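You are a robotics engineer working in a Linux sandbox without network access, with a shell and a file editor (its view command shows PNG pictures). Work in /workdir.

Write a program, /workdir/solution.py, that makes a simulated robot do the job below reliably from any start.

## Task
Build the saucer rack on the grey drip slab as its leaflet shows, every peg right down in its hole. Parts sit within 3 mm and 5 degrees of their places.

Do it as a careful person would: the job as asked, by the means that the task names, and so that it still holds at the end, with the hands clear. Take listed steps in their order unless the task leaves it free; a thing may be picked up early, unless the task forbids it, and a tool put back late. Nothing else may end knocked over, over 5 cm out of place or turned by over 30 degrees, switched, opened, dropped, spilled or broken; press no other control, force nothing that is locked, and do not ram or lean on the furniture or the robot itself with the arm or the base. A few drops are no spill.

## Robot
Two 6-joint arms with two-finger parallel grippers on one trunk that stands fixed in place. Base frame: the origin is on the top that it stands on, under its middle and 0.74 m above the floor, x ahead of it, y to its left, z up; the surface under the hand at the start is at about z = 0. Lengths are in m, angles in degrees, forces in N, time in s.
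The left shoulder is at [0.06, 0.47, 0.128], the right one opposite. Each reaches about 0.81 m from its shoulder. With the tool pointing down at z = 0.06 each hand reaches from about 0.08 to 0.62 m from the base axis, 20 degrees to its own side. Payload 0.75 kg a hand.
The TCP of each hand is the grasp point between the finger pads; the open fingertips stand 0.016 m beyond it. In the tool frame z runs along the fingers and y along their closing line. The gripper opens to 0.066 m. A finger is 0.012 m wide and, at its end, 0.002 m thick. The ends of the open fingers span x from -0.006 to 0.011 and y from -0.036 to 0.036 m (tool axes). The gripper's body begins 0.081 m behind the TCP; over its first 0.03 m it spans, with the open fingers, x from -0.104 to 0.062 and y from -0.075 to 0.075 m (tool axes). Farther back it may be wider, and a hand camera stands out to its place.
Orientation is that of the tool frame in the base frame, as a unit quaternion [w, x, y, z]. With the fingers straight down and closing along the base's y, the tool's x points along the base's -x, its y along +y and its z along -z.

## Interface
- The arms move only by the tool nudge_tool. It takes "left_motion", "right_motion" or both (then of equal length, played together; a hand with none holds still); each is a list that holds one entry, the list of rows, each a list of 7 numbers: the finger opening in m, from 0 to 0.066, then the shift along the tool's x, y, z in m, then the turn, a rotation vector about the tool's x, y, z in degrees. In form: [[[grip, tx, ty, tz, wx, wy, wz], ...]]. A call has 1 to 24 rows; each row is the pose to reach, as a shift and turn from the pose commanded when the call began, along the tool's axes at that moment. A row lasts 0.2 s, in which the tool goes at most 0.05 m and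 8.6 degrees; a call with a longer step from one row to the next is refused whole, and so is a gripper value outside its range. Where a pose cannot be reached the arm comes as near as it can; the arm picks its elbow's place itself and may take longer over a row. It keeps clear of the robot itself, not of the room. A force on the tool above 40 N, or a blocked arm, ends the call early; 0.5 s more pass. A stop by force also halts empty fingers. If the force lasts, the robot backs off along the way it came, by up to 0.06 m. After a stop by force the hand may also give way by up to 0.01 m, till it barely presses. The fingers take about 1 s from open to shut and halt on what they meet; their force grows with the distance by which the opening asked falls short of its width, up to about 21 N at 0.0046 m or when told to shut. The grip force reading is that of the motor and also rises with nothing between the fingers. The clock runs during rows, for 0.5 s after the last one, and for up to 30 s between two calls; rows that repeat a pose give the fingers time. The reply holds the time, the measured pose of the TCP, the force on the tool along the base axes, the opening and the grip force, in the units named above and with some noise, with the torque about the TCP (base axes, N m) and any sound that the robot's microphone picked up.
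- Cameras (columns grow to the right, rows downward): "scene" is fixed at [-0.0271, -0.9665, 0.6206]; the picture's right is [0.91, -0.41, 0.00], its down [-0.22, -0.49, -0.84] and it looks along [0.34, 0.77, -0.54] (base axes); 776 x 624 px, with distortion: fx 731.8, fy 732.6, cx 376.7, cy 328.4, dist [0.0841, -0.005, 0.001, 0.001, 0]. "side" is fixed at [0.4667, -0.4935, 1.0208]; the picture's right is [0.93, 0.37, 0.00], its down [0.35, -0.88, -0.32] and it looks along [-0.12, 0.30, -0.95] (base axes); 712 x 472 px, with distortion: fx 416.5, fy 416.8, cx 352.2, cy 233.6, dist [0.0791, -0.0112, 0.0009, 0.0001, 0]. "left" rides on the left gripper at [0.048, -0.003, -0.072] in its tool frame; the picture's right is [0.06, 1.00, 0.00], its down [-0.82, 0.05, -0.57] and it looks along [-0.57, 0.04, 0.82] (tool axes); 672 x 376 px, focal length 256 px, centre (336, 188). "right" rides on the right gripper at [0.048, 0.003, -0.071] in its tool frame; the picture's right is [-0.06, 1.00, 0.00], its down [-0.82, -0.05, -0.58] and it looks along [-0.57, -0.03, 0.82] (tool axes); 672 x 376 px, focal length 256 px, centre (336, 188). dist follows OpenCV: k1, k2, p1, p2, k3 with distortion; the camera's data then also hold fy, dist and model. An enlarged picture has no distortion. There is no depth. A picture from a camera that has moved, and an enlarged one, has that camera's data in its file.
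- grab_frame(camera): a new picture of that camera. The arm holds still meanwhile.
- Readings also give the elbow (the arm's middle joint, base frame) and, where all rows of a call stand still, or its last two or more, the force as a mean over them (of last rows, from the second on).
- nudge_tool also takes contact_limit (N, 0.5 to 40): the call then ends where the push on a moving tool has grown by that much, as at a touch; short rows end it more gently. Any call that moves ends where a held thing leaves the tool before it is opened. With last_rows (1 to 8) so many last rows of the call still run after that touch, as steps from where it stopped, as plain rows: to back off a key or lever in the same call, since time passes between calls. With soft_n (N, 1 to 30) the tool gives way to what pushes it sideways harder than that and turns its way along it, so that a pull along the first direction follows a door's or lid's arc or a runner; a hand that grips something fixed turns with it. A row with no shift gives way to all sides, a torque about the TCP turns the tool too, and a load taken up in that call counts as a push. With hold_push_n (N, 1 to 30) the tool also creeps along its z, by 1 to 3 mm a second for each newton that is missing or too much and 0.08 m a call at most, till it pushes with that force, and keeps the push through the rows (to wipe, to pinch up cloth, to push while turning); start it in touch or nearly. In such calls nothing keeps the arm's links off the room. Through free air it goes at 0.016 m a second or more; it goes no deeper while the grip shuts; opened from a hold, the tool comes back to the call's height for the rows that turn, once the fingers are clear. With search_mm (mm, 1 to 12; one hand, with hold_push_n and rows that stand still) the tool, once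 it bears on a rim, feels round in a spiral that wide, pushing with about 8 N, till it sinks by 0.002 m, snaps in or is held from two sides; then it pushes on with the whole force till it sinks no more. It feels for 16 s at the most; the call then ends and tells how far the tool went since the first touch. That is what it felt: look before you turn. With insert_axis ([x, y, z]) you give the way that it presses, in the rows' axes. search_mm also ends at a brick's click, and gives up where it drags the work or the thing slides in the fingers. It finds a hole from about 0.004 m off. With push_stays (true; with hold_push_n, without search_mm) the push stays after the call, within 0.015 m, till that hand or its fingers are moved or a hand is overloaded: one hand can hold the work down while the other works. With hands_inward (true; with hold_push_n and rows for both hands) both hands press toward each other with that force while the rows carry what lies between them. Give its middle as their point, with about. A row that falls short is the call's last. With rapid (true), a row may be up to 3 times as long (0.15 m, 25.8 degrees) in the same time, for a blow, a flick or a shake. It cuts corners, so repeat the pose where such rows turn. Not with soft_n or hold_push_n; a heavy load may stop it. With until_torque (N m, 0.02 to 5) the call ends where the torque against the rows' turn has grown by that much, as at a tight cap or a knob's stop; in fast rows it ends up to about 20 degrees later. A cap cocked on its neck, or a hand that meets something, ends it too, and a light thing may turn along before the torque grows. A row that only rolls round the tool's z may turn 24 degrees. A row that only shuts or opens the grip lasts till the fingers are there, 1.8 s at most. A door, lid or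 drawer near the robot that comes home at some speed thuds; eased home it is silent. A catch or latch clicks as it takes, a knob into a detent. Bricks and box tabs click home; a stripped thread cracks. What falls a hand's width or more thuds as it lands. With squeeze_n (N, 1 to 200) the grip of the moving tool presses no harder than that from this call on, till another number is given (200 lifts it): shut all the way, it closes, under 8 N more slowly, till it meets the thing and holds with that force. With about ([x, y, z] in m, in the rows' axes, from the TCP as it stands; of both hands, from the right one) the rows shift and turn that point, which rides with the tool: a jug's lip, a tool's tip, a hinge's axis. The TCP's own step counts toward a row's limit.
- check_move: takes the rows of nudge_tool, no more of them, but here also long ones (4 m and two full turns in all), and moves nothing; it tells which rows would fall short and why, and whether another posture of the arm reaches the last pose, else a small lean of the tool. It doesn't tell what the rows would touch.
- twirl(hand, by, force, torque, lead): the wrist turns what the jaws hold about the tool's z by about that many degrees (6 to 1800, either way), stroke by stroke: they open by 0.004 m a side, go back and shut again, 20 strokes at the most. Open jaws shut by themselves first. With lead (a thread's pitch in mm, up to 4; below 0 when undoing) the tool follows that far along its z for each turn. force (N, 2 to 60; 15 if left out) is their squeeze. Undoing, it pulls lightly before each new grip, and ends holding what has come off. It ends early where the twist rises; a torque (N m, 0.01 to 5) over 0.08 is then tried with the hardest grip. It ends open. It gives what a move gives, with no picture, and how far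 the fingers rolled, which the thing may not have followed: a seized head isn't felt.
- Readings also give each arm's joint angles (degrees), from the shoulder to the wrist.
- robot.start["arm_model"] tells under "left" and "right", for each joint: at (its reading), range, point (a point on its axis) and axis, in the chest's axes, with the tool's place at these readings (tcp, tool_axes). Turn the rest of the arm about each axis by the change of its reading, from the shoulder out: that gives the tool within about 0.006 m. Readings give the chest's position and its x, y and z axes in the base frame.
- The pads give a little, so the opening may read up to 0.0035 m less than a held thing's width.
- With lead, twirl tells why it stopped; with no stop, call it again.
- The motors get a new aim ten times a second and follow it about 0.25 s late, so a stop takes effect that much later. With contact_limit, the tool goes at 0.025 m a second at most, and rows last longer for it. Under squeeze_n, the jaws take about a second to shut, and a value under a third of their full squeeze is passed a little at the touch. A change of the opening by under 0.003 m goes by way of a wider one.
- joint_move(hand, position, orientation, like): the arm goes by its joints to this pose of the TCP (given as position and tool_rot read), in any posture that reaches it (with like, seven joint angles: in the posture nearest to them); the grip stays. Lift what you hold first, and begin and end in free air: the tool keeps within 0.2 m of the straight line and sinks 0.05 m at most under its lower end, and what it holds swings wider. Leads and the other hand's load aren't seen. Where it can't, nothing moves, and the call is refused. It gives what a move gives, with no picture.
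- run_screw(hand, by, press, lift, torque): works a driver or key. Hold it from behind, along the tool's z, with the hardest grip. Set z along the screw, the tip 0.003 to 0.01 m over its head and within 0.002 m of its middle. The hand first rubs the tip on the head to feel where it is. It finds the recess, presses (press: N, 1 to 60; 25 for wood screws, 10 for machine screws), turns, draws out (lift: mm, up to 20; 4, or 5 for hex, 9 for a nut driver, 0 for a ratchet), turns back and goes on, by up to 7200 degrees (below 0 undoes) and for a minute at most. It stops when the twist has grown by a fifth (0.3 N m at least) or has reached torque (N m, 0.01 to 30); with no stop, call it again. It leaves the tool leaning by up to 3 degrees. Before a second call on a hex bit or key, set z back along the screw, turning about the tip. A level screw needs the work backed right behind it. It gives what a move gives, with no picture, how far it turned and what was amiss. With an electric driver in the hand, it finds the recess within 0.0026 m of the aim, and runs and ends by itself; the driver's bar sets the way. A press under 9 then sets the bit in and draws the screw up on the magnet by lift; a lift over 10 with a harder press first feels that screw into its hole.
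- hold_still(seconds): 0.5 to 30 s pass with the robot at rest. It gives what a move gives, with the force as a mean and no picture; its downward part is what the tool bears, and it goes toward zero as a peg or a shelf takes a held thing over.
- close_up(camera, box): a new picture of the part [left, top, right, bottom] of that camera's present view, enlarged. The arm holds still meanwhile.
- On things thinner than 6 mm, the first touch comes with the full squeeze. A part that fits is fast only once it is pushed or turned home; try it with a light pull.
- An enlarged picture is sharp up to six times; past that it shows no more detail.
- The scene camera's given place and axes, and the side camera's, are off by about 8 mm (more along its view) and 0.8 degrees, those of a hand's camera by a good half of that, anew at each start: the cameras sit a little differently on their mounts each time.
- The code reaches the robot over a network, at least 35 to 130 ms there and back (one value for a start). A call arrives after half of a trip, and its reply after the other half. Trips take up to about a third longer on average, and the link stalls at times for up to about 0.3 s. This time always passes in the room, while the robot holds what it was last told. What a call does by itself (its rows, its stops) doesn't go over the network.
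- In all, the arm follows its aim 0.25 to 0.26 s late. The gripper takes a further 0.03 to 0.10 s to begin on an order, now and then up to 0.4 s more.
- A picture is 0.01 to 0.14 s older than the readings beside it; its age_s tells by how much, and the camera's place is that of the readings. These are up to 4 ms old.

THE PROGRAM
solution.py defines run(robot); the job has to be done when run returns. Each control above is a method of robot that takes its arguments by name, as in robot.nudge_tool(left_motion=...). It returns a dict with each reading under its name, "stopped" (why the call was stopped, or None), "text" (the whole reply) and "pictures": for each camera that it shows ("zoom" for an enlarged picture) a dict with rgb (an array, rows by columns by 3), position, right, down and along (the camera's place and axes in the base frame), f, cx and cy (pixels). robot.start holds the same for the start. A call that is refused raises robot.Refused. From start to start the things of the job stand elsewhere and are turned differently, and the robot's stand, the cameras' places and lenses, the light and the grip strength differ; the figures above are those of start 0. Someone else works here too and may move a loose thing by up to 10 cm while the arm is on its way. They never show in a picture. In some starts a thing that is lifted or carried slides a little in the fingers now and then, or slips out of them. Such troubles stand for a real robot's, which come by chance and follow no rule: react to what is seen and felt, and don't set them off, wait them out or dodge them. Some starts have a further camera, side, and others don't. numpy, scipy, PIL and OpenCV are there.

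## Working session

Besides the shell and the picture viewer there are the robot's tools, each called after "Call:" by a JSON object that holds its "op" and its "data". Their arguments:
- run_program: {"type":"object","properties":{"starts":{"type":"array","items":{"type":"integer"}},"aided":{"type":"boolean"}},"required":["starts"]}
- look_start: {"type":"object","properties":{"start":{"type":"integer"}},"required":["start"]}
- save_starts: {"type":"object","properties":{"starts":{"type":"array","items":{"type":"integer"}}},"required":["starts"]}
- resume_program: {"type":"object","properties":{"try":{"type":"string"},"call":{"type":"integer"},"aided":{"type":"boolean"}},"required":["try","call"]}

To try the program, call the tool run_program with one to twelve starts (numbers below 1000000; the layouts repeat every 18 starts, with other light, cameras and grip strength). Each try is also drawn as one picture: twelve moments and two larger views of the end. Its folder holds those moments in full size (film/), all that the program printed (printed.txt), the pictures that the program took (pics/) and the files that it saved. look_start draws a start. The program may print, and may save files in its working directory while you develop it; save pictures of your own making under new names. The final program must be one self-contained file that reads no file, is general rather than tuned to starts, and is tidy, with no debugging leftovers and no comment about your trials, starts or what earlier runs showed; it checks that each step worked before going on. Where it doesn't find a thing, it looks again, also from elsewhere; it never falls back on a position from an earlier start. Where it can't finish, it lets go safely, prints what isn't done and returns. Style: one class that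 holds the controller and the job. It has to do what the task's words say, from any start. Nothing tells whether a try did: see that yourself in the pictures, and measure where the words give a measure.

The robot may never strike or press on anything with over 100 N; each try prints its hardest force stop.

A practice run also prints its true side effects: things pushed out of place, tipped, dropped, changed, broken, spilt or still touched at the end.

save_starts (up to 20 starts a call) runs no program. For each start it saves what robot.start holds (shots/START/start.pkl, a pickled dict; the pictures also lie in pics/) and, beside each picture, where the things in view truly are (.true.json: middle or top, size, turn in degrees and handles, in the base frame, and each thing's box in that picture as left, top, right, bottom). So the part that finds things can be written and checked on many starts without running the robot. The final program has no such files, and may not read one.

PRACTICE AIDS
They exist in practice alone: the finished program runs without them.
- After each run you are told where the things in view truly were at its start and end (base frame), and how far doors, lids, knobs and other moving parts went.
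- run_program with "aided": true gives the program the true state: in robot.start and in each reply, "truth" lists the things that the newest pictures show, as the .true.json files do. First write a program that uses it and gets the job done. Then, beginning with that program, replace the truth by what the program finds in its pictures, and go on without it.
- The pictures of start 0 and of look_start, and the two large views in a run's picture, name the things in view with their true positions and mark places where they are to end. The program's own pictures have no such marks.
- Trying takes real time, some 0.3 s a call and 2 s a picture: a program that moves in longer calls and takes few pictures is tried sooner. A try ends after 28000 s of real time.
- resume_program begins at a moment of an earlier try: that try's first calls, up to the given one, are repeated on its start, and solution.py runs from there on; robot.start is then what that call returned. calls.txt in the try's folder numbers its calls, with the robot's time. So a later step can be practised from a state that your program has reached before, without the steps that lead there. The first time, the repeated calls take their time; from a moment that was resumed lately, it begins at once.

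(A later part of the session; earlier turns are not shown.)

```bash
cd /workdir; sed -n 560,710p src/a_base.py; cat src/c_see.py
```

```text
def beyond_footprint(kind, points):
    """How far points, given in a part's frame, lie outside the area that it stands on."""
    half = bounds(kind)[1][:2]
    if SHAPES[kind].boxes:
        return (np.abs(points[..., :2]) - half).max(-1)
    return np.linalg.norm(points[..., :2], axis=-1) - half[0]


def kernel_offsets(reach):
    """The offsets of the cells of a map that a thing of this reach and its surroundings can cover."""
    size = int(reach / CELL) + 6
    return np.moveaxis(np.mgrid[-size:size + 1, -size:size + 1], 0, -1) * CELL


def best_footprint(share, kind):
    """The place on a map that a part's footprint fits best, and the contrast with its surroundings."""
    offsets, best = kernel_offsets(np.linalg.norm(bounds(kind)[1][:2])), (-np.inf, None)
    for yaw in np.arange(0, np.pi, 2.5 * DEG) if SHAPES[kind].boxes else [0.0]:
        beyond = beyond_footprint(kind, offsets @ turn(yaw * UP)[:2, :2])
        inner, ring = beyond < 0, (beyond > 3 * MM) & (beyond < 10 * MM)
        kernel = np.float32(inner / inner.sum() - 0.7 * ring / ring.sum())
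        scores = cv2.filter2D(np.float32(share), -1, kernel, borderType=cv2.BORDER_CONSTANT)
        if scores.max() > best[0]:
            best = scores.max(), flat(*CELLS[np.unravel_index(scores.argmax(), scores.shape)][:2], 0, yaw)
    return best


def poses_along(points, kind, rolls):
    """The poses in which a part could lie along a heap of points; a rail or bar at each of the rolls."""
    middle = points.mean(0)
    axis = np.linalg.svd(points - middle, full_matrices=False)[2][0]
    middle = middle + axis * np.percentile((points - middle) @ axis, [2, 98]).mean()
    side = np.cross(UP + 1e-6, axis)
    side /= np.linalg.norm(side)
    lying = pose(middle, np.c_[axis, side, np.cross(axis, side)])
    turns = [(roll, 0, 0) for roll in rolls] if SHAPES[kind].boxes else [(0, 90, 0), (0, -90, 0)]
    return [lying @ pose(rotation=turn(np.array(angles) * DEG)) @ pose(-centre_of(kind)) for angles in turns]


def triangulate(first, second):
    """The points in the room where the features of two views agree."""
    pairs = cv2.BFMatcher().knnMatch(first.codes, second.codes, k=2)
    best = np.array([(a.queryIdx, a.trainIdx) for a, b in pairs if a.distance < 0.8 * b.distance], int)
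    a, b = first.rays[best.reshape(-1, 2)[:, 0]], second.rays[best.reshape(-1, 2)[:, 1]]
    normal, baseline = np.cross(a, b), second.eye - first.eye
    sine = np.linalg.norm(normal, axis=1) + 1e-9
    depth = (np.cross(baseline, b) * normal).sum(1) / sine ** 2
    good = (sine > 0.15) & (np.abs(normal @ baseline) < 2.5 * MM * sine) & (depth > 0.1) & (depth < 0.7)
    return first.eye + a[good] * depth[good, None]


def leaning_card(points):
    """The corners of a solid around the leaning card that most of these points lie on, or None."""
    terms = np.c_[np.ones(len(points)), points[:, 1:]]
    trios = np.random.default_rng(0).integers(len(points), size=(400, 3))
    planes = (np.linalg.pinv(terms[trios]) @ points[trios, :1])[..., 0]
    near = (np.abs(planes @ terms.T - points[:, 0]) < 3 * MM) & (np.abs(planes[:, 2:] - 0.7) < 0.6)
    on_card = near[near.sum(1).argmax()]
    if on_card.sum() < 12:
        return None
    plane = np.linalg.lstsq(terms[on_card], points[on_card, 0], rcond=None)[0]
    low, high = points[on_card].min(0) - 0.025, points[on_card].max(0) + 0.025
    return np.array([(x, y, z) for y in (low[1], high[1]) for z in (0, max(high[2], 0.2))
                     for x in (plane @ (1, y, z), high[0] + 0.2)])


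# ---------------------------------------------------------------- solids

def solid(corners):
    """A convex solid as the planes of its faces and points along its edges."""
    hull = ConvexHull(corners)
    edges = {tuple(sorted(np.delete(face, k)))
             for index, face in enumerate(hull.simplices) for k in range(3)
             if hull.equations[index, :3] @ hull.equations[hull.neighbors[index, k], :3] < 0.999}
    points = [np.linspace(a, b, 2 + int(np.linalg.norm(b - a) / (8 * MM))) for a, b in hull.points[list(edges)]]
    return Record(planes=np.unique(hull.equations.round(5), axis=0),
                  points=np.unique(np.concatenate(points).round(5), axis=0))


def block(low, high):
    return [(x, y, z) for x in (low[0], high[0]) for y in (low[1], high[1]) for z in (low[2], high[2])]


def prism(x, y, foot, top, radius, sides=8):
    rim = circle(np.array([x, y, 0.0]), radius / np.cos(np.pi / sides), sides, WOOD)[0]
    return np.r_[rim + foot * UP, rim + top * UP]


@cache
def part_solids(kind):
    shape = SHAPES[kind]
    corners = [block(*box) for box in shape.boxes]
    corners += [prism(*rod[:5], sides=16 if rod[4] > 10 else 8) for rod in shape.rods]
    if kind == "slab":
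        corners = [block((-158, -62, 0), (158, 62, 12)), prism(RING_X / MM, 0, 12, 18, 32)]
    return [solid(np.array(points) * MM) for points in corners]


@cache
def hand_solids(gap_mm):
    return ([solid(finger_points(hull, gap_mm * MM, side)) for side in (-1, 1) for hull in FINGER_HULLS]
            + [solid(np.array(block(*box)) * MM) for box in HAND_BOXES])


def joined(placed):
    """One body made of (pose, solids) pairs."""
    planes = [piece.planes @ inverse(frame) for frame, pieces in placed for piece in pieces]
    return Record(planes=np.concatenate(planes), starts=np.cumsum([0] + [len(rows) for rows in planes[:-1]]),
                  points=np.concatenate([apply(frame, piece.points) for frame, pieces in placed
                                         for piece in pieces]))


def nearest(body, points):
    """A lower bound for the distance of points from a body; negative for a point inside it."""
    heights = body.planes[:, :3] @ points.T + body.planes[:, 3:]
    return np.maximum.reduceat(heights, body.starts).min(initial=np.inf)


def clearance(hand, tool, room):
    """The gap between a body that rides on the tool and the room, at a pose of the tool."""
    own, others = apply(tool, hand.points), apply(inverse(tool), room.points)
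    close = ((others > hand.points.min(0) - 0.03) & (others < hand.points.max(0) + 0.03)).all(1)
    lowest = own[np.argsort(own[:, 2])[:250]]
    return min(nearest(hand, others[close]), nearest(room, lowest), lowest[0, 2] + 4 * MM)


# ---------------------------------------------------------------- grips

def opening(kind):
    return min(2 * bounds(kind)[1][1] + 12 * MM, OPEN)


def feet_of(kind):
    return np.outer(HANDLING[kind].feet, (MM, 0, 0))


def flipped(kind):
    """The turn of a part end over end."""
    return from_step([0, 0, 2 * centre_of(kind)[2], np.pi, 0, 0])


@cache
def twins(kind, with_flips=False):
    """The turns that leave a part looking the same: about its upright axis, or also end over end."""
    turns = [flat(0, 0, 0, yaw) for yaw in np.arange(0, 360, 180 if SHAPES[kind].boxes else 15) * DEG]
    if with_flips and kind in ("rail", "bar", "short peg"):
        turns += [flipped(kind) @ twin for twin in turns]
    return turns


@cache
    # ------------------------------------------------------------ seeing

    def calibrate_camera(self, arm):
        """Finds the camera's true place on the hand from the outlines of the open fingers."""
        picture = self.call("grab_frame", camera=arm.name)["pictures"][arm.name]
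        arm.white = table_white(picture["rgb"])
        mount, share = fit_mount(make_view(picture, arm.white), arm.given_mount, arm.gap)
        if share > 0.5:
            arm.camera = self.new_frame(arm, mount, spread(0.25, 0.2))

    def take_view(self, arm, box=None):
        """A picture of the hand camera, or an enlarged part of it, with the arm's state at that time."""
        if box is None:
            picture = self.call("grab_frame", camera=arm.name)["pictures"][arm.name]
        else:
            picture = self.call("close_up", camera=arm.name, box=box)["pictures"]["zoom"]
        view = make_view(picture, arm.white)
        view.arm, view.joints = arm, arm.joints
        view.covered = silhouette(view, [apply(inverse(arm.camera.local), finger_points(hull, arm.gap, side))
                                         for hull in FINGER_HULLS for side in (-1, 1)])
        view.hidden = view.covered
        return view

    def camera_of(self, view):
        return self.tool_at(view.arm, view.joints) @ view.arm.camera.local

    def seen(self, view, part):
        """A part's pose in the frame of a view's camera."""
        if part is view.arm.held:
            return inverse(view.arm.camera.local) @ part.local
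        return inverse(self.camera_of(view)) @ self.where(part)

    def edge_samples(self, view, part):
        """The samples of a part's edges that this view should show, in the part's frame."""
        seen = self.seen(view, part)
        eye = inverse(seen)[:3, 3]
        distance = np.linalg.norm(eye - np.clip(eye, *bounds(part.kind)))
        points, tangents, outward, kinds = outline(part.kind, eye, max(5 * distance / view.focal, 0.5 * MM))
        if part is view.arm.held:
            kinds = in_shadow(apply(part.local, points), kinds)
        local = apply(seen, points)
        pixels, normals = edge_normals(view, local, tangents @ seen[:3, :3].T, outward @ seen[:3, :3].T)
        faces_up = part is view.arm.held or self.where(part)[2, 2] > 0.5
        keep = (local[:, 2] > 20 * MM) & in_sight(view, pixels, view.covered) & ((kinds != HOLE) | faces_up)
        columns = [column[keep] for column in (points, tangents, outward, kinds)]
        if not keep.any():
            return columns
        depth, kinds = local[keep, 2:], kinds[keep]
        beside = [np.c_[(pixels + d * normals - view.centre)[keep] / view.focal, np.ones(keep.sum())] * depth
                  for d in (-2.5, 4)]
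        clear = np.ones(keep.sum(), bool)
        for other in [part] + others(self.parts, part):
            back = inverse(self.seen(view, other))
            inner, outer = (entry(other.kind, back[:3, 3], rays @ back[:3, :3].T) for rays in beside)
            if other is part:
                clear &= np.isinf(outer) | (kinds == HOLE)
            elif SHAPES[other.kind].edge == WOOD:
                clear &= np.minimum(inner, outer) > np.where((kinds == HOLE) | (kinds == SHADED), 0.985, 1e3)
            else:
                clear &= inner > 0.985
        return [column[clear] for column in columns]

    def measure(self, view, part, samples, doubt):
        """Matches a part's edges with the picture. doubt is the covariance of its pose as seen.

        Returns the information and its pull on that pose, in the part's axes, and which samples match.
        """
        points, tangents, outward, kinds = samples
        seen = self.seen(view, part)
        local = apply(seen, points)
        pixels, normals = edge_normals(view, local, tangents @ seen[:3, :3].T, outward @ seen[:3, :3].T)
        slopes = pixel_slopes(view, local, normals) @ seen[:3, :3]
        slopes = np.c_[slopes, np.cross(points, slopes)]
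        floor = np.maximum(2.0, EDGE_WIDTH[kinds] * view.focal / local[:, 2])
        reach = np.clip(3 * np.sqrt(np.abs(((slopes @ doubt) * slopes).sum(1))), floor, 12 * floor)
        offsets, strength = find_edges(view, pixels, normals, kinds, reach)
        offsets = offsets - EDGE_BIAS[kinds]
        weights = strength / (1 + (3 * offsets / reach) ** 2) / (0.25 * floor) ** 2
        slopes = np.c_[slopes, np.ones(len(slopes))]
        information, pull = (slopes.T * weights) @ slopes, (slopes.T * weights) @ offsets
        error = MODEL_ERROR * (1 if SHAPES[part.kind].edge == WOOD else 3)
        softening = np.linalg.inv(np.eye(7) + information * error ** 2)
        matched = (strength > 0) & (np.abs(offsets) < 0.75 * floor)
        return (softening @ information)[:6, :6], (softening @ pull)[:6], matched

    def evidence(self, view, samples, doubt, least):
        """The information in a view about the whole state, and its pull on it.

        doubt sets how far edges are looked for. A part counts if the least share of its edges match.
        """
        information, pull = np.zeros(doubt.shape), np.zeros(len(doubt))
        camera = self.twists(view.arm.camera)
        for part, own in zip(self.parts, samples):
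            if len(own[0]) >= 6:
                slopes = adjoint(inverse(self.where(part))) @ (self.twists(part) - camera)
                weight, tug, matched = self.measure(view, part, own, slopes @ doubt @ slopes.T)
                if matched.mean() >= least:
                    information += slopes.T @ weight @ slopes
                    pull += slopes.T @ tug
        return information, pull

    def absorb(self, views):
        """Updates the whole estimate from one arm's views. Of several, each has a play of its own."""
        arm = views[0].arm
        present, play, size = arm.joints, arm.slot, len(self.covariance)
        self.set_joints(arm, views[0].joints)
        total, posterior = np.zeros(size), self.covariance
        for round_, share in enumerate((1.0, 0.7, 0.4, 0.2, 0.1, 0.0, 0.0)):
            if round_ % 2 == 0:
                samples = [[self.edge_samples(view, part) for part in self.parts] for view in views]
            information, pull = np.zeros((size, size)), np.zeros(size)
            for view, own in zip(views, samples):
                arm.joints, arm.link = view.joints, forward(arm, view.joints + arm.offsets)[0]
                weight, tug = self.evidence(view, own, posterior + share ** 2 * self.covariance,
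                                            0.3 * (round_ > 3))
                if len(views) > 1:
                    lost = weight[:, play] @ np.linalg.inv(np.diag(ARM_PLAY ** -2) + weight[play, play])
                    weight, tug = weight - lost @ weight[play], tug - lost @ tug[play]
                information, pull = information + weight, pull + tug
            posterior = np.linalg.solve(np.eye(size) + self.covariance @ information, self.covariance)
            step = posterior @ (pull + information @ total) - total
            self.amend(step)
            total += step
        self.covariance = (posterior + posterior.T) / 2
        self.set_joints(arm, present)

    def matches(self, views, part):
        """For all samples of a part's edges in the views: whether they show, and lie on a hole in the light."""
        matched, holes = [], []
        for view in views:
            samples = self.edge_samples(view, part)
            if len(samples[0]) >= 6:
                matched += list(self.measure(view, part, samples, np.zeros((6, 6)))[2])
                holes += list((samples[3] == HOLE) & (part is not view.arm.held))
        return np.array(matched, bool), np.array(holes, bool)

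    def agreement(self, views, part, unseen=1.0):
        """The share of a part's edges that the views show where expected; unseen if it is out of sight.

        The holes of a part that is not in the hand's shadow must show too, though they are fainter.
        """
        matched, holes = self.matches(views, part)
        shares = [scale * matched[group].mean() for group, scale in ((~holes, 1.0), (holes, 2.0))
                  if group.sum() >= 15]
        return min(shares, default=unseen)

    def look(self, arm, box=None):
        view = self.take_view(arm, box)
        self.absorb([view])
        return view

    def refit(self, view, local, deviation):
        """Fits the held part anew from a pose, and keeps the result if it agrees better with the view."""
        part = view.arm.held
        agreed, before = self.agreement([view], part), (part.local, self.covariance.copy())
        part.local = local
        self.loosen(part, deviation, pose(PAD))
        self.absorb([view])
        if self.agreement([view], part) < agreed + 0.05:
            part.local, self.covariance = before

    def check_load(self, arm):
        """Measures how the held part sits in the fingers now, and returns the view."""
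        part = arm.held
        self.loosen(part, CREEP, pose(PAD))
        view = self.look(arm)
        if self.agreement([view], part) < 0.7:
            self.refit(view, part.local, BENT)
        sunk = self.where(part)[2, 3] < bounds("holder")[1][2] + 2 * MM
        self.hide_known([view], (WOOD, TEAL) if sunk else (WOOD,), but=part)
        for most_pivot in (14, 60):
            local, gain = find_slip(view, arm.camera.local, part.kind, part.local, most_pivot)
            if gain > 5:
                self.refit(view, local, SLIPPED)
            if self.agreement([view], part) > 0.5:
                break
        if self.agreement([view], part) < 0.3:
            raise RuntimeError(f"the {part.kind} cannot be made out in the fingers")
        if "peg" in part.kind:
            corners = apply(self.seen(view, part), block(*bounds(part.kind)))
            pixels = np.clip(project(view, corners), 6, view.size - 6)
            self.look(arm, [int(value) for value in (*(pixels.min(0) - 6), *(pixels.max(0) + 6))])
        return view
```

```bash
cd /workdir; cat src/d_find.py
```

```text
    # ------------------------------------------------------------ finding the parts

    def hide_known(self, views, colours=(WOOD,), but=None):
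        """Marks the pixels of each view that the fingers or known parts of these colours account for."""
        for view in views:
            bodies = [apply(self.seen(view, part), piece.points) for part in self.parts
                      if SHAPES[part.kind].edge in colours and part is not but
                      for piece in part_solids(part.kind)]
            ahead = [body for body in bodies if body[:, 2].min() > 0.02]
            view.hidden = view.covered | silhouette(view, ahead)

    def colour_share(self, views, points, colour, least=0.05):
        """For each point, the share of the views with it in sight that show this colour there."""
        shown, seen = np.zeros(points.shape[:-1]), np.zeros(points.shape[:-1])
        for view in views:
            camera = self.camera_of(view)
            local, rays = apply(inverse(camera), points), points - camera[:3, 3]
            pixels = project(view, local)
            steep = -rays[..., 2] / np.linalg.norm(rays, axis=-1)
            weight = (in_sight(view, pixels, view.hidden) & (local[..., 2] > 0.03)) * np.clip(4 * steep - 2, 0, 1)
            if colour not in view.masks:
                view.masks[colour] = np.float32(colour_mask(view, colour))
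            shown += weight * sample(view.masks[colour], pixels)
            seen += weight
        return shown / np.maximum(seen, least)

    def off_cards(self, points):
        """Which points lie clear of the leaflets."""
        free = np.ones(points.shape[:-1], bool)
        for card in self.cards:
            free &= ((points + (0.01, 0, 0)) @ card.planes[:, :3].T + card.planes[:, 3]).max(-1) > 0
        return free

    def over_slab(self, points):
        return beyond_footprint("slab", apply(inverse(self.where(self.slab)), points)) < 0

    def find_slab(self, view):
        """Adds the slab and its seats if a view shows it, turned so that its pins are in their places."""
        self.hide_known([view])
        score, place = best_footprint(self.colour_share([view], CELLS + SLAB_TOP * UP, SLATE), "slab")
        patch = np.mgrid[-12:13, -12:13, 19:20].reshape(3, -1).T
        pins = np.array([patch + (x, y, 0) for x, y, *_ in SHAPES["pins"].rods]) * MM
        choices = [place, place @ flat(0, 0, 0, np.pi)]
        wood = [self.colour_share([view], apply(choice, pins), WOOD).mean() for choice in choices]
        if score > 0.6 and max(wood) > max(0.02, 2 * min(wood)):
            self.slab = self.new_part("slab", None, choices[np.argmax(wood)], ON_TABLE * (8, 8, 1, 1, 1, 3))
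            self.new_part("pins", self.slab, np.eye(4), np.zeros(6))
            self.seats = [new_seat(kind, self.slab, local, HANDLING[kind].depth,
                                   place[:3, 1] if "peg" in kind else None) for kind, local in leaflet_steps()]
            self.absorb([view])

    def find_flat(self, views, kind):
        """Adds a part of this kind that rests flat on the table, if the views show one."""
        if "peg" not in kind:
            shares = []
            for height in (2 * MM, min(bounds(kind)[1][2] - 2 * MM, 30 * MM)):
                points = CELLS + height * UP
                share = self.colour_share(views, points, SHAPES[kind].edge)
                if kind == "holder":
                    share += 0.5 * self.colour_share(views, points, WOOD)
                shares.append(share * self.off_cards(points) * ~self.over_slab(points))
            score, place = best_footprint(np.minimum(*shares), kind)
            if score > 0.2:
                self.new_part(kind, None, place, ON_TABLE)

    def holder_seats(self, kind):
        return [new_seat(kind, holder, flat(*hole), 16) for holder in self.known("holder")
                for hole in HOLDER_HOLES if "peg" in kind]

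    def fit_in_seat(self, views, seat):
        """How well the views show a part in a seat, its pose, and whether it leans there."""
        places = self.place_of(seat) @ (leans()[:1] if seat.parent is self.slab else leans())
        core = np.linspace(*HANDLING[seat.kind].core, 12) * MM
        shares = self.colour_share(views, np.array([apply(place, core) for place in places]), WOOD, 1).mean(1)
        upright = (shares[0] > 0.6) * shares[0] * self.agreement(views, loose(seat.kind, places[0]), 0)
        if upright < 0.6 < shares[1:].max(initial=0):
            score, place = self.try_pose(views, seat.kind, places[1 + shares[1:].argmax()])
            if score - 0.2 > upright and apart(place, places[0])[0] < 5 * MM:
                return score - 0.2, place, True
        return upright, places[0], False

    def find_seated(self, views, kind):
        """Adds a part of this kind that sits in the holder or in the rack, if the views show one."""
        fits = [(*self.fit_in_seat(views, seat), seat) for seat in self.holder_seats(kind) + self.seats
                if seat.kind == kind and not self.taken(seat)]
        score, place, leaning, seat = max(fits, key=itemgetter(0), default=(0, None, None, None))
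        if score > 0.3:
            self.new_part(kind, seat.parent, inverse(self.where(seat.parent)) @ place,
                          ASTRAY if leaning else SEATED)

    def try_pose(self, views, kind, place, freedom=ANY_WAY):
        """Fits a part to the views from a rough pose: how well it agrees then, and its pose."""
        guess = loose(kind, place)
        for size in (8, 8, 6, 4, 3, 2, 1, 0.5, 0.5):
            doubt = adjoint(pose(centre_of(kind), guess.local[:3, :3].T)) * spread(size, size) * freedom
            information, pull = np.linalg.inv(doubt @ doubt.T), np.zeros(6)
            for view in views:
                samples = self.edge_samples(view, guess)
                if len(samples[0]) >= 6:
                    weight, tug, _ = self.measure(view, guess, samples, doubt @ doubt.T)
                    information, pull = information + weight, pull + tug
            guess.local = guess.local @ from_step(np.linalg.solve(information, pull))
        guess.local = max((guess.local @ twin for twin in twins(kind, with_flips=True)), key=itemgetter((2, 2)))
        return self.agreement(views, guess, 0), guess.local

    def can_lie(self, kind, place):
        """Whether a part in this pose would be above the table and inside nothing that is known."""
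        middle = apply(place, [centre_of(kind)])
        return lowest_point(place, kind) > -3 * MM and nearest(self.room(), middle) > MM

    def mouth_shows(self, views, place):
        """Above zero where a lying cup seems to face as in this pose: its inside is darker than its wall."""
        _, radius, length = bounds("cup")[1]
        votes = []
        for view in views:
            seen = self.seen(view, loose("cup", place))
            eye = inverse(seen)[:3, 3]
            wall = radius * eye * (1, 1, 0) / np.hypot(*eye[:2]) + np.linspace(0.2, 0.8, 8)[:, None] * length * UP
            for height, sign in ((0, -1), (length, 1)):
                pixels = project(view, apply(seen, [circle(height * UP, radius / 2, 8, WOOD)[0], wall]))
                if sign * (eye[2] - height) > 0.15 * np.linalg.norm(eye) and in_sight(view, pixels, view.covered).all():
                    end, side = sample(view.channels[..., 2], pixels).mean(1)
                    votes.append(sign * (0.7 - end / side))
        return sum(votes)

    def fits_along(self, views, kind, heap):
        """The poses of a part along a heap of points that the views bear out, with merit and freedom.

        One in which the part lies level on the table or on the slab is likelier than one askew.
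        """
        floor = SLAB_TOP * self.over_slab(heap.mean(0))
        low = heap[heap[:, 2] < floor + 2 * bounds(kind)[1][1] + CELL] * (1, 1, 0)
        guesses = [(shifted(place, (floor - lowest_point(place, kind)) * UP), LEVEL, 1.3)
                   for place in (poses_along(low, kind, (0, 90)) if len(low) > 10 else ())]
        guesses += [(place, ANY_WAY, 1.0) for place in poses_along(heap, kind, range(-60, 91, 30))]
        for guess, freedom, weight in guesses:
            score, place = self.try_pose(views, kind, guess, freedom)
            if score * weight > 0.7 and self.can_lie(kind, place):
                if kind == "cup" and abs(place[2, 2]) < 0.7:
                    weight += 0.1 * np.sign(self.mouth_shows(views, place))
                yield weight * self.matches(views, loose(kind, place))[0].sum(), place, freedom

    def find_fallen(self, views, kind):
        """Adds a part of this kind in any pose, where the views agree on wood that nothing explains."""
        if kind != "holder":
            voxels = np.array([CELLS[::2, ::2] + height * UP for height in np.arange(4 * MM, 0.13, 2 * CELL)])
            stray = [(self.colour_share(views, layer, WOOD, least=2) > 0.75) & self.off_cards(layer)
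                     for layer in voxels]
            labels = ndimage.label(ndimage.binary_dilation(stray, iterations=2))[0] * np.array(stray)
            sizes = np.bincount(labels.ravel())[1:]
            fits = [fit for label in np.argsort(-sizes)[:5] if sizes[label] > 15
                    for fit in self.fits_along(views, kind, voxels[labels == label + 1])]
            if fits:
                _, place, freedom = max(fits, key=itemgetter(0))
                part = self.new_part(kind, None, place, np.zeros(6))
                self.loosen(part, ASTRAY * freedom, pose(apply(place, centre_of(kind))))

    def find_cards(self, views):
        """Measures the leaflets that lean behind the parts, so that the hand keeps clear of them."""
        features = []
        for view in views:
            grey = np.clip(200 * view.channels[..., 2], 0, 255).astype(np.uint8)
            keys, codes = cv2.SIFT_create(contrastThreshold=0.02).detectAndCompute(grey, np.uint8(~view.covered))
            if len(keys) > 2:
                camera = self.camera_of(view)
                rays = np.c_[(cv2.KeyPoint_convert(keys) - 0.25 - view.centre) / view.focal, np.ones(len(keys))]
                rays = rays / np.linalg.norm(rays, axis=1, keepdims=True) @ camera[:3, :3].T
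                features.append(Record(codes=codes, rays=rays, eye=camera[:3, 3]))
        points = np.concatenate([np.zeros((0, 3)), *(triangulate(*pair) for pair in combinations(features, 2))])
        points = points[(points[:, 0] > 0.45) & (points[:, 0] < 0.8) & (points[:, 2] > 0.022)]
        points = points[np.argsort(points[:, 1])]
        groups = np.split(points, 1 + np.flatnonzero(np.diff(points[:, 1]) > 0.06))
        cards = [leaning_card(group) for group in groups if len(group) >= 12]
        self.cards = [solid(corners) for corners in cards if corners is not None]

    def review(self, views):
        """Updates the estimate from the views and forgets the parts that they do not bear out."""
        self.absorb(views)
        for part in others(self.parts, views[0].arm.held):
            if part.kind in COUNTS and self.agreement(views, part) < 0.4:
                self.forget(part)

    def recognise(self, views):
        """Adds the parts that the views show and that the estimate lacks."""
        for view in views:
            if self.slab is None:
                self.find_slab(view)
        if self.slab is None:
            return
        self.review(views)
        if not self.cards:
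            self.find_cards(views)
        for finder in (self.find_seated, self.find_flat, self.find_seated, self.find_fallen):
            before = self.missing()
            for kind in before:
                self.hide_known(views)
                finder(views, kind)
            if self.missing() != before:
                self.review(views)
        self.hide_known(views)
        self.bare = np.maximum(self.bare, self.colour_share(views, CELLS, BARE) > 0.5)

    def view_from(self, arm, spots):
        """Views from those of the spots that the hand has room for."""
        views = []
        for x, y, z, yaw, pitch in spots:
            joints = self.leaning_into_reach(arm, pose((x, y, z), pointing_down(yaw * DEG, pitch * DEG)))
            if joints is not None and clearance(self.hand_body(arm), self.tool_at(arm, joints), self.room()) > 0.015:
                self.travel(arm, self.tool_at(arm, joints))
                if arm.camera is None:
                    self.calibrate_camera(arm)
                if arm.camera is not None:
                    views.append(self.take_view(arm))
        return views

    def search(self):
        """Looks over the table for all that is missing, and again from elsewhere if need be."""
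        self.park(self.left)
        if not self.right.held:
            self.set_grip(self.right, OPEN)
        views = []
        for spots in SEARCH:
            views += self.view_from(self.right, spots)
            self.recognise(views)
            self.unfound = self.missing()
            if not self.unfound:
                break
        if self.slab is None:
            raise RuntimeError("the drip slab is nowhere to be seen")

    def align(self, view):
        """Starts an arm's calibration anew, with the wrist turned so that outlines lie on their colours."""
        arm = view.arm
        self.attach(arm.parent, None, pose(arm.shoulder), BASE_ERROR)
        self.covariance[arm.offset_slot] = self.covariance[:, arm.offset_slot] = 0
        self.covariance[arm.offset_slot, arm.offset_slot] = np.diag(JOINT_ERROR ** 2)
        arm.offsets, hand = np.zeros(6), pose(arm.hand * UP)
        wrist = self.tool_at(arm, view.joints) @ inverse(hand)
        turns = Rotation.from_rotvec(np.mgrid[-12:13, -12:13, -12:13].reshape(3, -1).T * DEG).as_matrix()
        scores = np.zeros(len(turns))
        for part in self.parts:
            points, _, outward, kinds = self.edge_samples(view, part)
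            mask = cv2.GaussianBlur(np.float32(colour_mask(view, SHAPES[part.kind].edge)), (0, 0), 2)
            for way in (-1, 1) if (kinds != HOLE).any() else ():
                beside = apply(inverse(wrist) @ self.where(part), (points + way * 3 * MM * outward)[kinds != HOLE])
                pixels = project(view, apply(inverse(hand @ arm.camera.local), beside @ turns))
                scores -= way * sample(mask, pixels).sum(1)
        tool = forward(arm, view.joints)[0] @ inverse(hand) @ pose(rotation=turns[scores.argmax()]) @ hand
        arm.offsets = backward(arm, tool) - view.joints

    def ready_left(self):
        """Calibrates the left arm on the parts that the right one has found."""
        self.set_grip(self.left, OPEN)
        views = self.view_from(self.left, LEFT_VIEWS)
        for view in views:
            self.align(view)
            self.absorb([view])
            self.absorb(views)
            if np.median([self.agreement(views, part, 0) for part in self.parts]) > 0.5:
                return
        raise RuntimeError("the left camera does not make out the parts")
```

```bash
cd /workdir; cat src/e_plan.py
```

```text
    # ------------------------------------------------------------ planning

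    def room(self, *without):
        """All that the hand must keep clear of, as one body."""
        own = [solid(prism(0.02, 0, 0, 0.35, 0.05))]
        for arm in (self.right, self.left):
            x, y, _ = arm.shoulder
            own += [solid(prism(x, y, 0, 0.35, 0.088, 16))]
        parts = [(self.where(part), part_solids(part.kind)) for part in others(self.parts, *without)]
        return joined([(np.eye(4), own + self.cards), *parts])

    def hand_body(self, arm):
        """The hand and what it holds, as one body in the tool's frame."""
        load = [(arm.held.local, part_solids(arm.held.kind))] if arm.held else []
        return joined([(np.eye(4), hand_solids(round(arm.gap / MM))), *load])

    def leaning_into_reach(self, arm, tool):
        """The joints for a tool pose, with the tool leant outwards as little as it takes, or None."""
        outward = tool[:3, 3] - arm.shoulder
        axis = np.cross(outward, UP) / np.linalg.norm(outward[:2])
        for lean in np.arange(0, 40, 2) * DEG:
            joints = self.joints_for(arm, pose(tool[:3, 3], turn(lean * axis) @ tool[:3, :3]))
            if joints is not None:
                return joints
        return None

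    def column(self, arm, tool, height):
        """Joint positions from a tool pose straight up to a height, or as far as the arm gets."""
        rise, path = max(height - tool[2, 3], 0), []
        for step in np.linspace(0, rise, 1 + int(np.ceil(rise / 0.015))):
            joints = self.leaning_into_reach(arm, shifted(tool, step * UP))
            if joints is None:
                break
            path.append(joints)
        return path

    def crossings(self, arm, first, last):
        """Ways between two joint positions: the direct one, then ones drawn in towards the shoulder.

        The cup is also taken round things, so that it can stay close to the table.
        """
        count = 2 + int(row_lengths([first, last], lambda joints: forward(arm, joints)[0])[0])
        middle = self.tool_at(arm, (first + last) / 2)
        outward = (middle[:3, 3] - arm.shoulder) * (1, 1, 0)
        shifts = [(radius / np.linalg.norm(outward) - 1) * outward + 0.03 * UP for radius in (0.38, 0.28)]
        if arm.held and arm.held.kind == "cup":
            across = np.cross(UP, (self.tool_at(arm, last) - self.tool_at(arm, first))[:3, 3] + 1e-9)
            shifts = [size * across / np.linalg.norm(across) for size in (0.04, -0.04, 0.09, -0.09)] + shifts
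        share = np.linspace(0, 1, 2 * count)[1:, None]
        for via in [(first + last) / 2, *(self.leaning_into_reach(arm, shifted(middle, shift)) for shift in shifts)]:
            if via is not None:
                yield first + share * (last - first) + 4 * share * (1 - share) * (via - (first + last) / 2)

    def travel(self, arm, goal):
        """Takes the tool up, across and down to a pose, clear of everything that is known."""
        hand, room, start = self.hand_body(arm), self.room(arm.held), self.where(arm)
        ends = [(tool[:2, 3], min(clearance(hand, tool, room), 3 * MM) - MM) for tool in (start, goal)]
        if ends[1][1] < -4 * MM:
            raise RuntimeError(f"the {arm.name} hand has no room at its goal")

        def spare(path):
            worst = 0
            for tool in (self.tool_at(arm, joints) for joints in path):
                wanted = min(15 * MM, *(gap + 0.2 * np.linalg.norm(tool[:2, 3] - at) for at, gap in ends))
                worst = min(worst, clearance(hand, tool, room) - wanted)
            return worst

        best, speed = (-6 * MM, None), HANDLING[arm.held.kind].speed if arm.held else 1
        for height in max(start[2, 3], goal[2, 3]) + np.arange(0, 0.2, 0.025):
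            up, down = self.column(arm, start, height) or [arm.joints], self.column(arm, goal, height)
            if not down:
                break
            for across in self.crossings(arm, up[-1], down[-1]):
                legs = [leg for leg in (up[1:], list(across), down[-2::-1]) if leg]
                margin = spare(across)
                if margin > best[0]:
                    best = max(best, (min(margin, spare(up[1:] + down[1:])), legs), key=lambda pair: pair[0])
                if best[0] == 0:
                    return self.follow(arm, legs, speed)
        if best[1] is None:
            raise RuntimeError(f"the {arm.name} hand has no clear way")
        return self.follow(arm, best[1], min(speed, 0.6))

    def best_turn(self, arm, kind, places, hold, room, facing=None):
        """Of the poses that a part may have, the one that suits a hold best: its cost and that pose.

        The hand needs room there and on its way up.
        """
        options = []
        for place in places:
            tool = place @ hold
            joints = self.joints_for(arm, tool) if tool[2, 2] < -0.3 else None
            if joints is not None and self.joints_for(arm, drawn_back(tool, 0.045)) is not None:
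                aside = 0 if facing is None else abs(tool[:3, 1] @ facing)
                strain = max(0, 40 * DEG - joints[2]) + max(0, 30 * DEG - joints[4])
                failed = sum(np.linalg.norm((tool - other)[:2, 3]) < 0.03 and apart(tool, other)[1] < 20 * DEG
                             for other in self.avoided)
                options.append((0.15 * abs(joints[5]) + aside + 3 * strain + 5 * abs(tool[2, 1]) + failed, place))
        hand, best = joined([(np.eye(4), hand_solids(round(opening(kind) / MM)))]), (np.inf, None)
        for cost, place in sorted(options, key=lambda option: option[0]):
            if cost >= best[0]:
                break
            tool, gap = above_floor(place @ hold, place, kind), np.inf
            for lift in (0, 0.015, 0.03, 0.045):
                gap = min(gap, clearance(hand, drawn_back(tool, lift), room)) if gap > MM else gap
            cost += 4 * max(0, 1 - gap / (6 * MM)) ** 2
            if gap > MM and cost < best[0]:
                best = cost, place
        return best

    def place_of(self, seat):
        return self.where(seat.parent) @ seat.local

    def plan(self, arm, part, start, seat, without=()):
        """The cheapest way for an arm to take a part from a pose to a seat; with no seat, to lift it."""
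        starts = [start @ twin for twin in twins(part.kind, with_flips=True)]
        room, best = self.room(part, *without), Record(cost=np.inf)
        for cost, hold in holds(part.kind):
            if cost >= best.cost:
                break
            pick_cost, place = self.best_turn(arm, part.kind, starts, hold, room)
            cost += pick_cost + 0.5 * sum(hold is other for other in self.tried)
            if seat and cost < best.cost:
                goals = [self.place_of(seat) @ twin for twin in twins(part.kind)]
                cost += self.best_turn(arm, part.kind, goals, hold, room, seat.facing)[0]
            if cost < best.cost:
                best = Record(cost=cost, arm=arm, part=part, seat=seat, hold=hold, twin=inverse(start) @ place)
        return best

    def table_spots(self, arm, part, stance):
        """Some poses of a part in a stance on bare table, those between the hands first."""
        half, spots = np.abs(apply(stance, block(*bounds(part.kind))))[:, :2].max(0), []
        for yaw in np.arange(0, 180 if stance[2, 2] > 0.9 else 360, 45) * DEG:
            offsets = kernel_offsets(np.linalg.norm(half)) @ turn(yaw * UP)[:2, :2]
            near = (np.abs(offsets) - half).max(-1) < 0.012
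            bare = cv2.filter2D(self.bare, -1, near / near.sum(), borderType=cv2.BORDER_CONSTANT) > 0.9
            spots += [flat(x, y, 0, yaw) @ stance for x, y, _ in CELLS[::15, ::15][bare[::15, ::15]]
                      if 0.1 < x < 0.5 and y > -0.48]
        middle, room = (arm.shoulder + self.right.shoulder) / 2 + (0.25, 0.05, 0), self.room(part)
        spots.sort(key=lambda spot: np.linalg.norm((spot[:3, 3] - middle)[:2]))
        body = joined([(np.eye(4), part_solids(part.kind))])
        free = (spot for spot in spots if clearance(body, shifted(spot, 8 * MM * UP), room) > 10 * MM)
        return islice(free, 0, 60, 3)

    def resting_places(self, arm, part):
        """Seats where an arm could put a part down for a while: in the holder, else on bare table.

        A round part that is not upright may also be laid on its side.
        """
        radius, _, length = bounds(part.kind)[1]
        stances = [np.eye(4)]
        if SHAPES[part.kind].rods and self.where(part)[2, 2] < 0.7:
            stances.append(from_step([-length / 2, 0, radius, 0, 90 * DEG, 0]))
        seats = [seat for seat in self.holder_seats(part.kind) if not self.taken(seat)]
        seats += [new_seat(part.kind, None, spot, 0) for stance in stances
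                  for spot in self.table_spots(arm, part, stance)]
        return [seat for seat in seats if all(np.linalg.norm((self.place_of(seat) - tool)[:2, 3]) > 0.03
                                              for tool in self.avoided)]

    def relay(self, part, seat, limit):
        """A move to a resting place from where the right hand can fit a part for less than limit."""
        start, moves = self.where(part), []
        for arm in (self.right, self.left):
            for rest in self.resting_places(arm, part) if self.plan(arm, part, start, None).cost < limit else ():
                first = self.plan(arm, part, start, rest)
                if first.cost < limit:
                    second = self.plan(self.right, part, self.place_of(rest), seat)
                    moves += [(first.cost + second.cost, first)] * bool(second.cost < limit)
                if len(moves) > 3:
                    break
            if moves:
                return min(moves, key=lambda move: move[0])[1]
        return None

    def in_the_way(self, part):
        """The pegs and bars that must leave the rack before a part can be lifted; None if that is no help."""
        def reachable(without):
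            return self.plan(self.right, part, self.where(part), None, without).cost < np.inf

        out = [other for kind in ("tall peg", "bar", "short peg") for other in others(self.known(kind), part)
               if other.parent is self.slab]
        if not reachable(out):
            return None
        for other in out:
            carried = other.kind == "bar" and out[0].kind == "tall peg"
            if not carried and reachable(others(out, other)):
                out = others(out, other)
        return sorted(out, key=lambda other: other.kind != "bar")
```

```bash
cd /workdir; cat src/f_job.py
```

```text
    # ------------------------------------------------------------ picking and placing

    def settle(self, arm, goal, tolerance, points=((0, 0, 0),)):
        """Goes to a pose and corrects until some points on the tool are sideways within a tolerance."""
        for speed in (0.3, 0.1, 0.1, 0.1):
            self.go_straight(arm, goal, speed)
            miss = apply(self.where(arm), points) - apply(goal, points)
            if np.linalg.norm(miss[:, :2], axis=1).max() < tolerance and np.abs(miss[:, 2]).max() < 1.5 * MM:
                break

    def confirm(self, view, *parts):
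        """Forgets the first of these parts that is not where it should be in a view."""
        for part in parts:
            if part and part.kind in COUNTS and self.agreement([view], part) < 0.35:
                self.forget(part)
                raise RuntimeError(f"the {part.kind} is not where it should be")

    def pick(self, move):
        """Grips a part and lifts it clear."""
        arm, part, twin, hold = move.arm, move.part, move.twin, move.hold

        def above(height):
            place = self.where(part) @ twin
            return drawn_back(above_floor(place @ hold, place, part.kind), height)

        self.tried.append(hold)
        arm.width = np.ptp(bounds(part.kind), 0) @ np.abs(hold[:3, 1])
        top = apply(self.where(part), block(*bounds(part.kind)))[:, 2].max()
        hover = max(top - apply(above(0), PAD)[2] + 0.03, 0.045)
        for other in self.parts:
            self.loosen(other, DRIFT * (other.kind in COUNTS))
        self.loosen(part, ASTRAY * self.astray(part))
        if arm.grip != opening(part.kind):
            self.set_grip(arm, opening(part.kind))
        self.travel(arm, above(hover))
        self.confirm(self.look(arm), part.parent, part)
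        self.go_straight(arm, above(hover - 0.015), 0.3)
        self.confirm(self.look(arm), part.parent, part)
        self.settle(arm, above(0), 1.2 * MM)
        self.set_grip(arm, 0.0)
        if not self.holds_it(arm):
            self.forget(part)
            raise RuntimeError(f"the fingers have missed the {part.kind}")
        offset = to_step(pose(-PAD) @ inverse(self.where(arm)) @ self.where(part) @ twin @ hold @ pose(PAD))
        local = pose(PAD) @ from_step(offset * (1, 0, 1, 0, 1, 0)) @ pose(-PAD) @ inverse(hold)
        self.attach(part, arm, local, GRIPPED, pose(PAD))
        arm.held = part
        self.go_straight(arm, shifted(self.where(arm), 0.035 * UP), 0.25)
        self.check_load(arm)

    def mates(self, seat, twin):
        """Where the feet of a part belong, as the parts that are to carry it stand now."""
        feet = apply(self.place_of(seat) @ twin, feet_of(seat.kind))
        for part in self.parts:
            for socket in apply(self.where(part), np.reshape(SOCKETS.get(part.kind, []), (-1, 3))):
                feet[np.linalg.norm(feet - socket, axis=1) < 4 * MM, :2] = socket[:2]
        return feet

    def misses(self, part, seat, twin):
        """How far each foot of a part is from where it belongs."""
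        return apply(self.where(part), feet_of(part.kind)) - self.mates(seat, twin)

    def poised(self, seat, twin, heights, share=0.5):
        """The pose of a part whose feet are at these heights above their mates.

        The point that lies a share of the way from its first foot to its last is centred.
        """
        rotation = (self.place_of(seat) @ twin)[:3, :3]
        targets = self.mates(seat, twin) + np.reshape(heights, (-1, 1)) * UP
        way = targets[-1] - targets[0]
        rotation = turn(np.cross(rotation[:, 0], way) / max(np.linalg.norm(way), MM)) @ rotation
        origins = targets - feet_of(seat.kind) @ rotation.T
        return pose((1 - share) * origins[0] + share * origins[-1], rotation)

    def insert(self, arm, seat, twin, offset):
        """One attempt to bring the held part down onto its seat. Returns whether it got there."""
        part = arm.held

        def tool(heights, share=0.5):
            place = self.poised(seat, twin, seat.depth + np.multiply(heights, MM), share)
            return shifted(place, offset) @ inverse(part.local)

        def heights_left():
            self.check_load(arm)
            return self.misses(part, seat, twin)[:, 2]

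        *aside, height = HANDLING[part.kind].stop
        aside = tool(0)[:3, :2] @ aside * (MM, MM, 0)
        self.travel(arm, shifted(tool(height), aside * (seat.parent is self.slab)))
        self.confirm(self.check_load(arm), seat.parent)
        self.go_straight(arm, tool(16), 0.3)
        self.confirm(self.check_load(arm), seat.parent)
        for share, before, after in BAR_ENTRY if part.kind == "bar" else LEVEL_ENTRY:
            self.settle(arm, tool(before, share), 0.6 * MM, apply(part.local, feet_of(part.kind)))
            if seat.depth:
                self.go_straight(arm, tool(after, share), 0.1, free=False)
        if seat.depth and heights_left().mean() > seat.depth - 2.5 * MM:
            return False
        self.go_straight(arm, tool(-seat.depth / MM - 3), 0.2, free=False)
        return heights_left().max() < max(3 * MM, seat.depth / 3)

    def place(self, arm, seat):
        """Sets the held part down on a seat, presses it home, centres it in its play and lets go."""
        part, goal, stray = arm.held, self.place_of(seat), 0
        for x, y in OFFSETS:
            place = self.best_turn(arm, part.kind, [goal @ twin for twin in twins(part.kind)],
                                   inverse(part.local), self.room(part), seat.facing)[1]
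            if place is None:
                raise RuntimeError(f"there is no room to set the {part.kind} down")
            twin, offset = inverse(goal) @ place, np.array([x, y, 0]) * MM - stray / 2
            if self.insert(arm, seat, twin, offset):
                break
            stray = np.clip(self.misses(part, seat, twin).mean(0) - offset, -1.5 * MM, 1.5 * MM) * (1, 1, 0)
            print(f"The {part.kind} has not gone in; trying again.")
            self.go_straight(arm, shifted(self.where(arm), (seat.depth + 0.02) * UP), 0.25)
            self.check_load(arm)
        else:
            raise RuntimeError(f"the {part.kind} does not go into its place")
        self.go_straight(arm, self.place_of(seat) @ twin @ inverse(part.local), 0.1, free=False)
        self.release(arm)
        local = inverse(self.where(seat.parent)) @ self.poised(seat, twin, 0)
        self.attach(part, seat.parent, local, SEATED if seat.depth else ASTRAY)
        self.go_straight(arm, drawn_back(self.where(arm), 0.045), 0.4)
        self.confirm(self.look(arm), part.parent, part)

    def rests_in_reach(self, arm, tilt):
        """The resting places that the grip on the held part allows, each with the part's tilted pose."""
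        part, room = arm.held, self.room(arm.held)
        for seat in self.resting_places(arm, part):
            places = [self.place_of(seat) @ twin @ tilt for twin in twins(part.kind)]
            place = self.best_turn(arm, part.kind, places, inverse(part.local), room)[1]
            if place is not None:
                yield seat, place

    def lay_down(self, arm):
        """Lowers the held part onto bare table just as it hangs, and leaves it to be found again.

        A rail or a bar that is held across its thickness is rolled so far that it settles flat.
        """
        part, now = arm.held, self.where(arm.held)
        tilt = pose(rotation=turn(-heading(now) * UP) @ now[:3, :3])
        if abs(part.local[1, 2]) > 0.7:
            tilt = pose(rotation=turn([-40 * DEG, 0, 0]))
        rests = self.rests_in_reach(arm, shifted(tilt, -lowest_point(tilt, part.kind) * UP))
        place = next((place for seat, place in rests if seat.parent is None), None)
        if place is None:
            raise RuntimeError(f"there is nowhere to put the {part.kind} down")
        tool = above_floor(place @ inverse(part.local), place, part.kind)
        self.travel(arm, shifted(tool, 0.03 * UP))
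        self.go_straight(arm, tool, 0.2, free=False)
        self.release(arm)
        self.forget(part)
        self.go_straight(arm, drawn_back(self.where(arm), 0.045), 0.4)

    def put_aside(self, arm):
        """Puts the held part down properly in a resting place, or failing that just as it hangs."""
        self.park(self.left if arm is self.right else self.right)
        for seat, _ in islice(self.rests_in_reach(arm, np.eye(4)), 0, 5, 4):
            with suppress(RuntimeError):
                return self.place(arm, seat)
            self.recover(arm)
            if not arm.held:
                return None
        return self.lay_down(arm)

    def release(self, arm):
        self.set_grip(arm, opening(arm.held.kind))
        arm.held = None

    def recover(self, arm):
        """After a setback: notes a part that has left the fingers, frees the hand and lifts it."""
        self.take_reading(arm, self.call("hold_still", seconds=1.0))
        if arm.held and not self.holds_it(arm):
            self.forget(arm.held)
            arm.held = None
        else:
            self.avoided.append(self.where(arm))
        if not (arm.held or arm.grip):
            self.set_grip(arm, min(arm.gap + 0.012, OPEN))
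        way_up = self.column(arm, self.where(arm), min(self.where(arm)[2, 3] + 0.05, 0.2))
        if len(way_up) > 1:
            self.follow(arm, [way_up[1:]], 0.3)

    def park(self, arm):
        """Takes a hand back to its own side, unless it is there."""
        rest = pose((0.3, 0.85 * arm.shoulder[1], 0.27), pointing_down(0))
        if arm.joints[2] < LEAST_BEND + 10 * DEG and self.where(arm)[2, 3] > 0.19:
            self.unfold(arm, rest)
        elif abs(self.where(arm)[1, 3]) < 0.35 or self.where(arm)[2, 3] < 0.2:
            self.travel(arm, rest)

    # ------------------------------------------------------------ the job

    def sits_in(self, part, seat):
        """Whether a part is right down in a seat."""
        for twin in twins(seat.kind, with_flips=True) if part.kind == seat.kind else []:
            offset = inverse(self.place_of(seat)) @ self.where(part) @ twin
            miss = apply(offset, feet_of(part.kind)) - feet_of(part.kind)
            if np.abs(miss[:, :2]).max() < 3 * MM and miss[:, 2].max() < 2 * MM and lean_of(offset) < 5 * DEG:
                return part.parent is None or part.parent is seat.parent
        return False

    def taken(self, seat):
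        """Whether any part has its foot in a seat."""
        return any(np.linalg.norm((self.where(part) - self.place_of(seat))[:3, 3]) < 8 * MM
                   for part in self.parts if part.kind in HANDLING)

    def empty_seats(self):
        return [seat for seat in self.seats if not any(self.sits_in(part, seat) for part in self.parts)]

    def spares(self, kind):
        """The parts of a kind that sit in no seat of the rack and carry nothing."""
        feet = np.concatenate([np.zeros((0, 3))] + [apply(self.where(part), feet_of(part.kind))
                                                    for part in self.parts if part.kind in HANDLING])
        return [part for part in self.known(kind) if not any(self.sits_in(part, seat) for seat in self.seats)
                and all(np.linalg.norm(feet - apply(self.where(part), socket), axis=1).min() > 10 * MM
                        for socket in SOCKETS.get(kind, []))]

    def best_move(self, parts, seat):
        """The move of the handiest part to a seat, or first to a place from where that is easier."""
        def effort(part, move):
            return move.cost + 2 * apart(self.where(part), self.place_of(seat))[0]

        moves = [(part, self.plan(self.right, part, self.where(part), seat)) for part in parts]
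        move = min(moves, key=lambda pair: effort(*pair), default=(None, Record(cost=np.inf)))[1]
        if move.cost > AWKWARD:
            move = next(filter(None, (self.relay(part, seat, move.cost - 1) for part in parts)), move)
        return move if move.cost < np.inf else None

    def astray(self, part):
        """Whether a spare part lies askew, or on the slab."""
        place = self.where(part)
        return lean_of(place) > 20 * DEG or self.over_slab(apply(place, centre_of(part.kind)))

    def lift_out(self, part):
        """Takes a part from where it is to a resting place."""
        move = self.plan(self.right, part, self.where(part), None)
        if move.cost == np.inf:
            raise RuntimeError(f"the {part.kind} cannot be lifted out")
        self.park(self.left)
        self.pick(move)
        self.put_aside(self.right)

    def fill(self, seat):
        """Moves a part towards a seat. One that has gone astray comes first, while there is room round it."""
        parts = self.spares(seat.kind)
        strays = [part for part in parts if self.astray(part)]
        move = self.best_move(strays, seat)
        for part in strays if move is None else ():
            obstacles = self.in_the_way(part)
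            if obstacles is not None:
                for other in obstacles + [part]:
                    self.lift_out(other)
                return
        move = move or self.best_move(others(parts, *strays), seat)
        if move is None:
            raise RuntimeError(f"no {seat.kind} is within reach")
        self.park(self.left if move.arm is self.right else self.right)
        if move.arm is self.left:
            self.ready_left()
        self.pick(move)
        self.place(move.arm, move.seat)
        self.setbacks, self.tried = 0, []

    def inspect(self):
        """Measures the heights in the finished rack anew. Those of the bars show the tall pegs' too."""
        self.park(self.left)
        self.set_grip(self.right, OPEN)
        x, y, _ = self.where(self.slab)[:3, 3]
        views = self.view_from(self.right, [(x + dx, y + dy, *rest) for dx, dy, *rest in INSPECTION])
        for part in self.parts:
            if part.kind in HANDLING and part.kind != "tall peg":
                self.loosen(part, spread((0, 0, 1), (0.3, 0.3, 0)))
        self.review(views)

    def advance(self):
        """Takes the next step. Returns whether the rack is finished."""
        empty, laden = self.empty_seats(), [arm for arm in (self.left, self.right) if arm.held]
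        lacking = self.missing() not in ([], self.unfound) or (empty and not self.spares(empty[0].kind))
        if lacking or self.slab is None or (self.setbacks % 3 == 2 and not laden):
            self.search()
        if laden:
            self.put_aside(laden[0])
            return False
        empty = self.empty_seats()
        if empty:
            self.fill(empty[0])
            return False
        self.inspect()
        return not self.empty_seats()

    def let_go(self, arm):
        """Ends with a hand empty and clear of the rack."""
        with suppress(RuntimeError):
            if arm.held:
                self.put_aside(arm)
        with suppress(RuntimeError):
            if arm.held:
                self.forget(arm.held)
                self.release(arm)
            self.park(arm)

    def run(self):
        for _ in range(MOST_STEPS):
            try:
                if self.setbacks >= MOST_SETBACKS or self.advance():
                    break
            except RuntimeError as setback:
                print(f"Setback: {setback}.")
                self.setbacks += 1
                for arm in (self.left, self.right):
                    with suppress(RuntimeError):
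                        self.recover(arm)
        for arm in (self.left, self.right):
            self.let_go(arm)
        left_out = [seat.kind for seat in self.empty_seats()] if self.seats else ["every part"]
        print("Not in place: " + ", ".join(left_out) + "." if left_out else "The rack is built.")


def run(robot):
    RackBuilder(robot).run()
```

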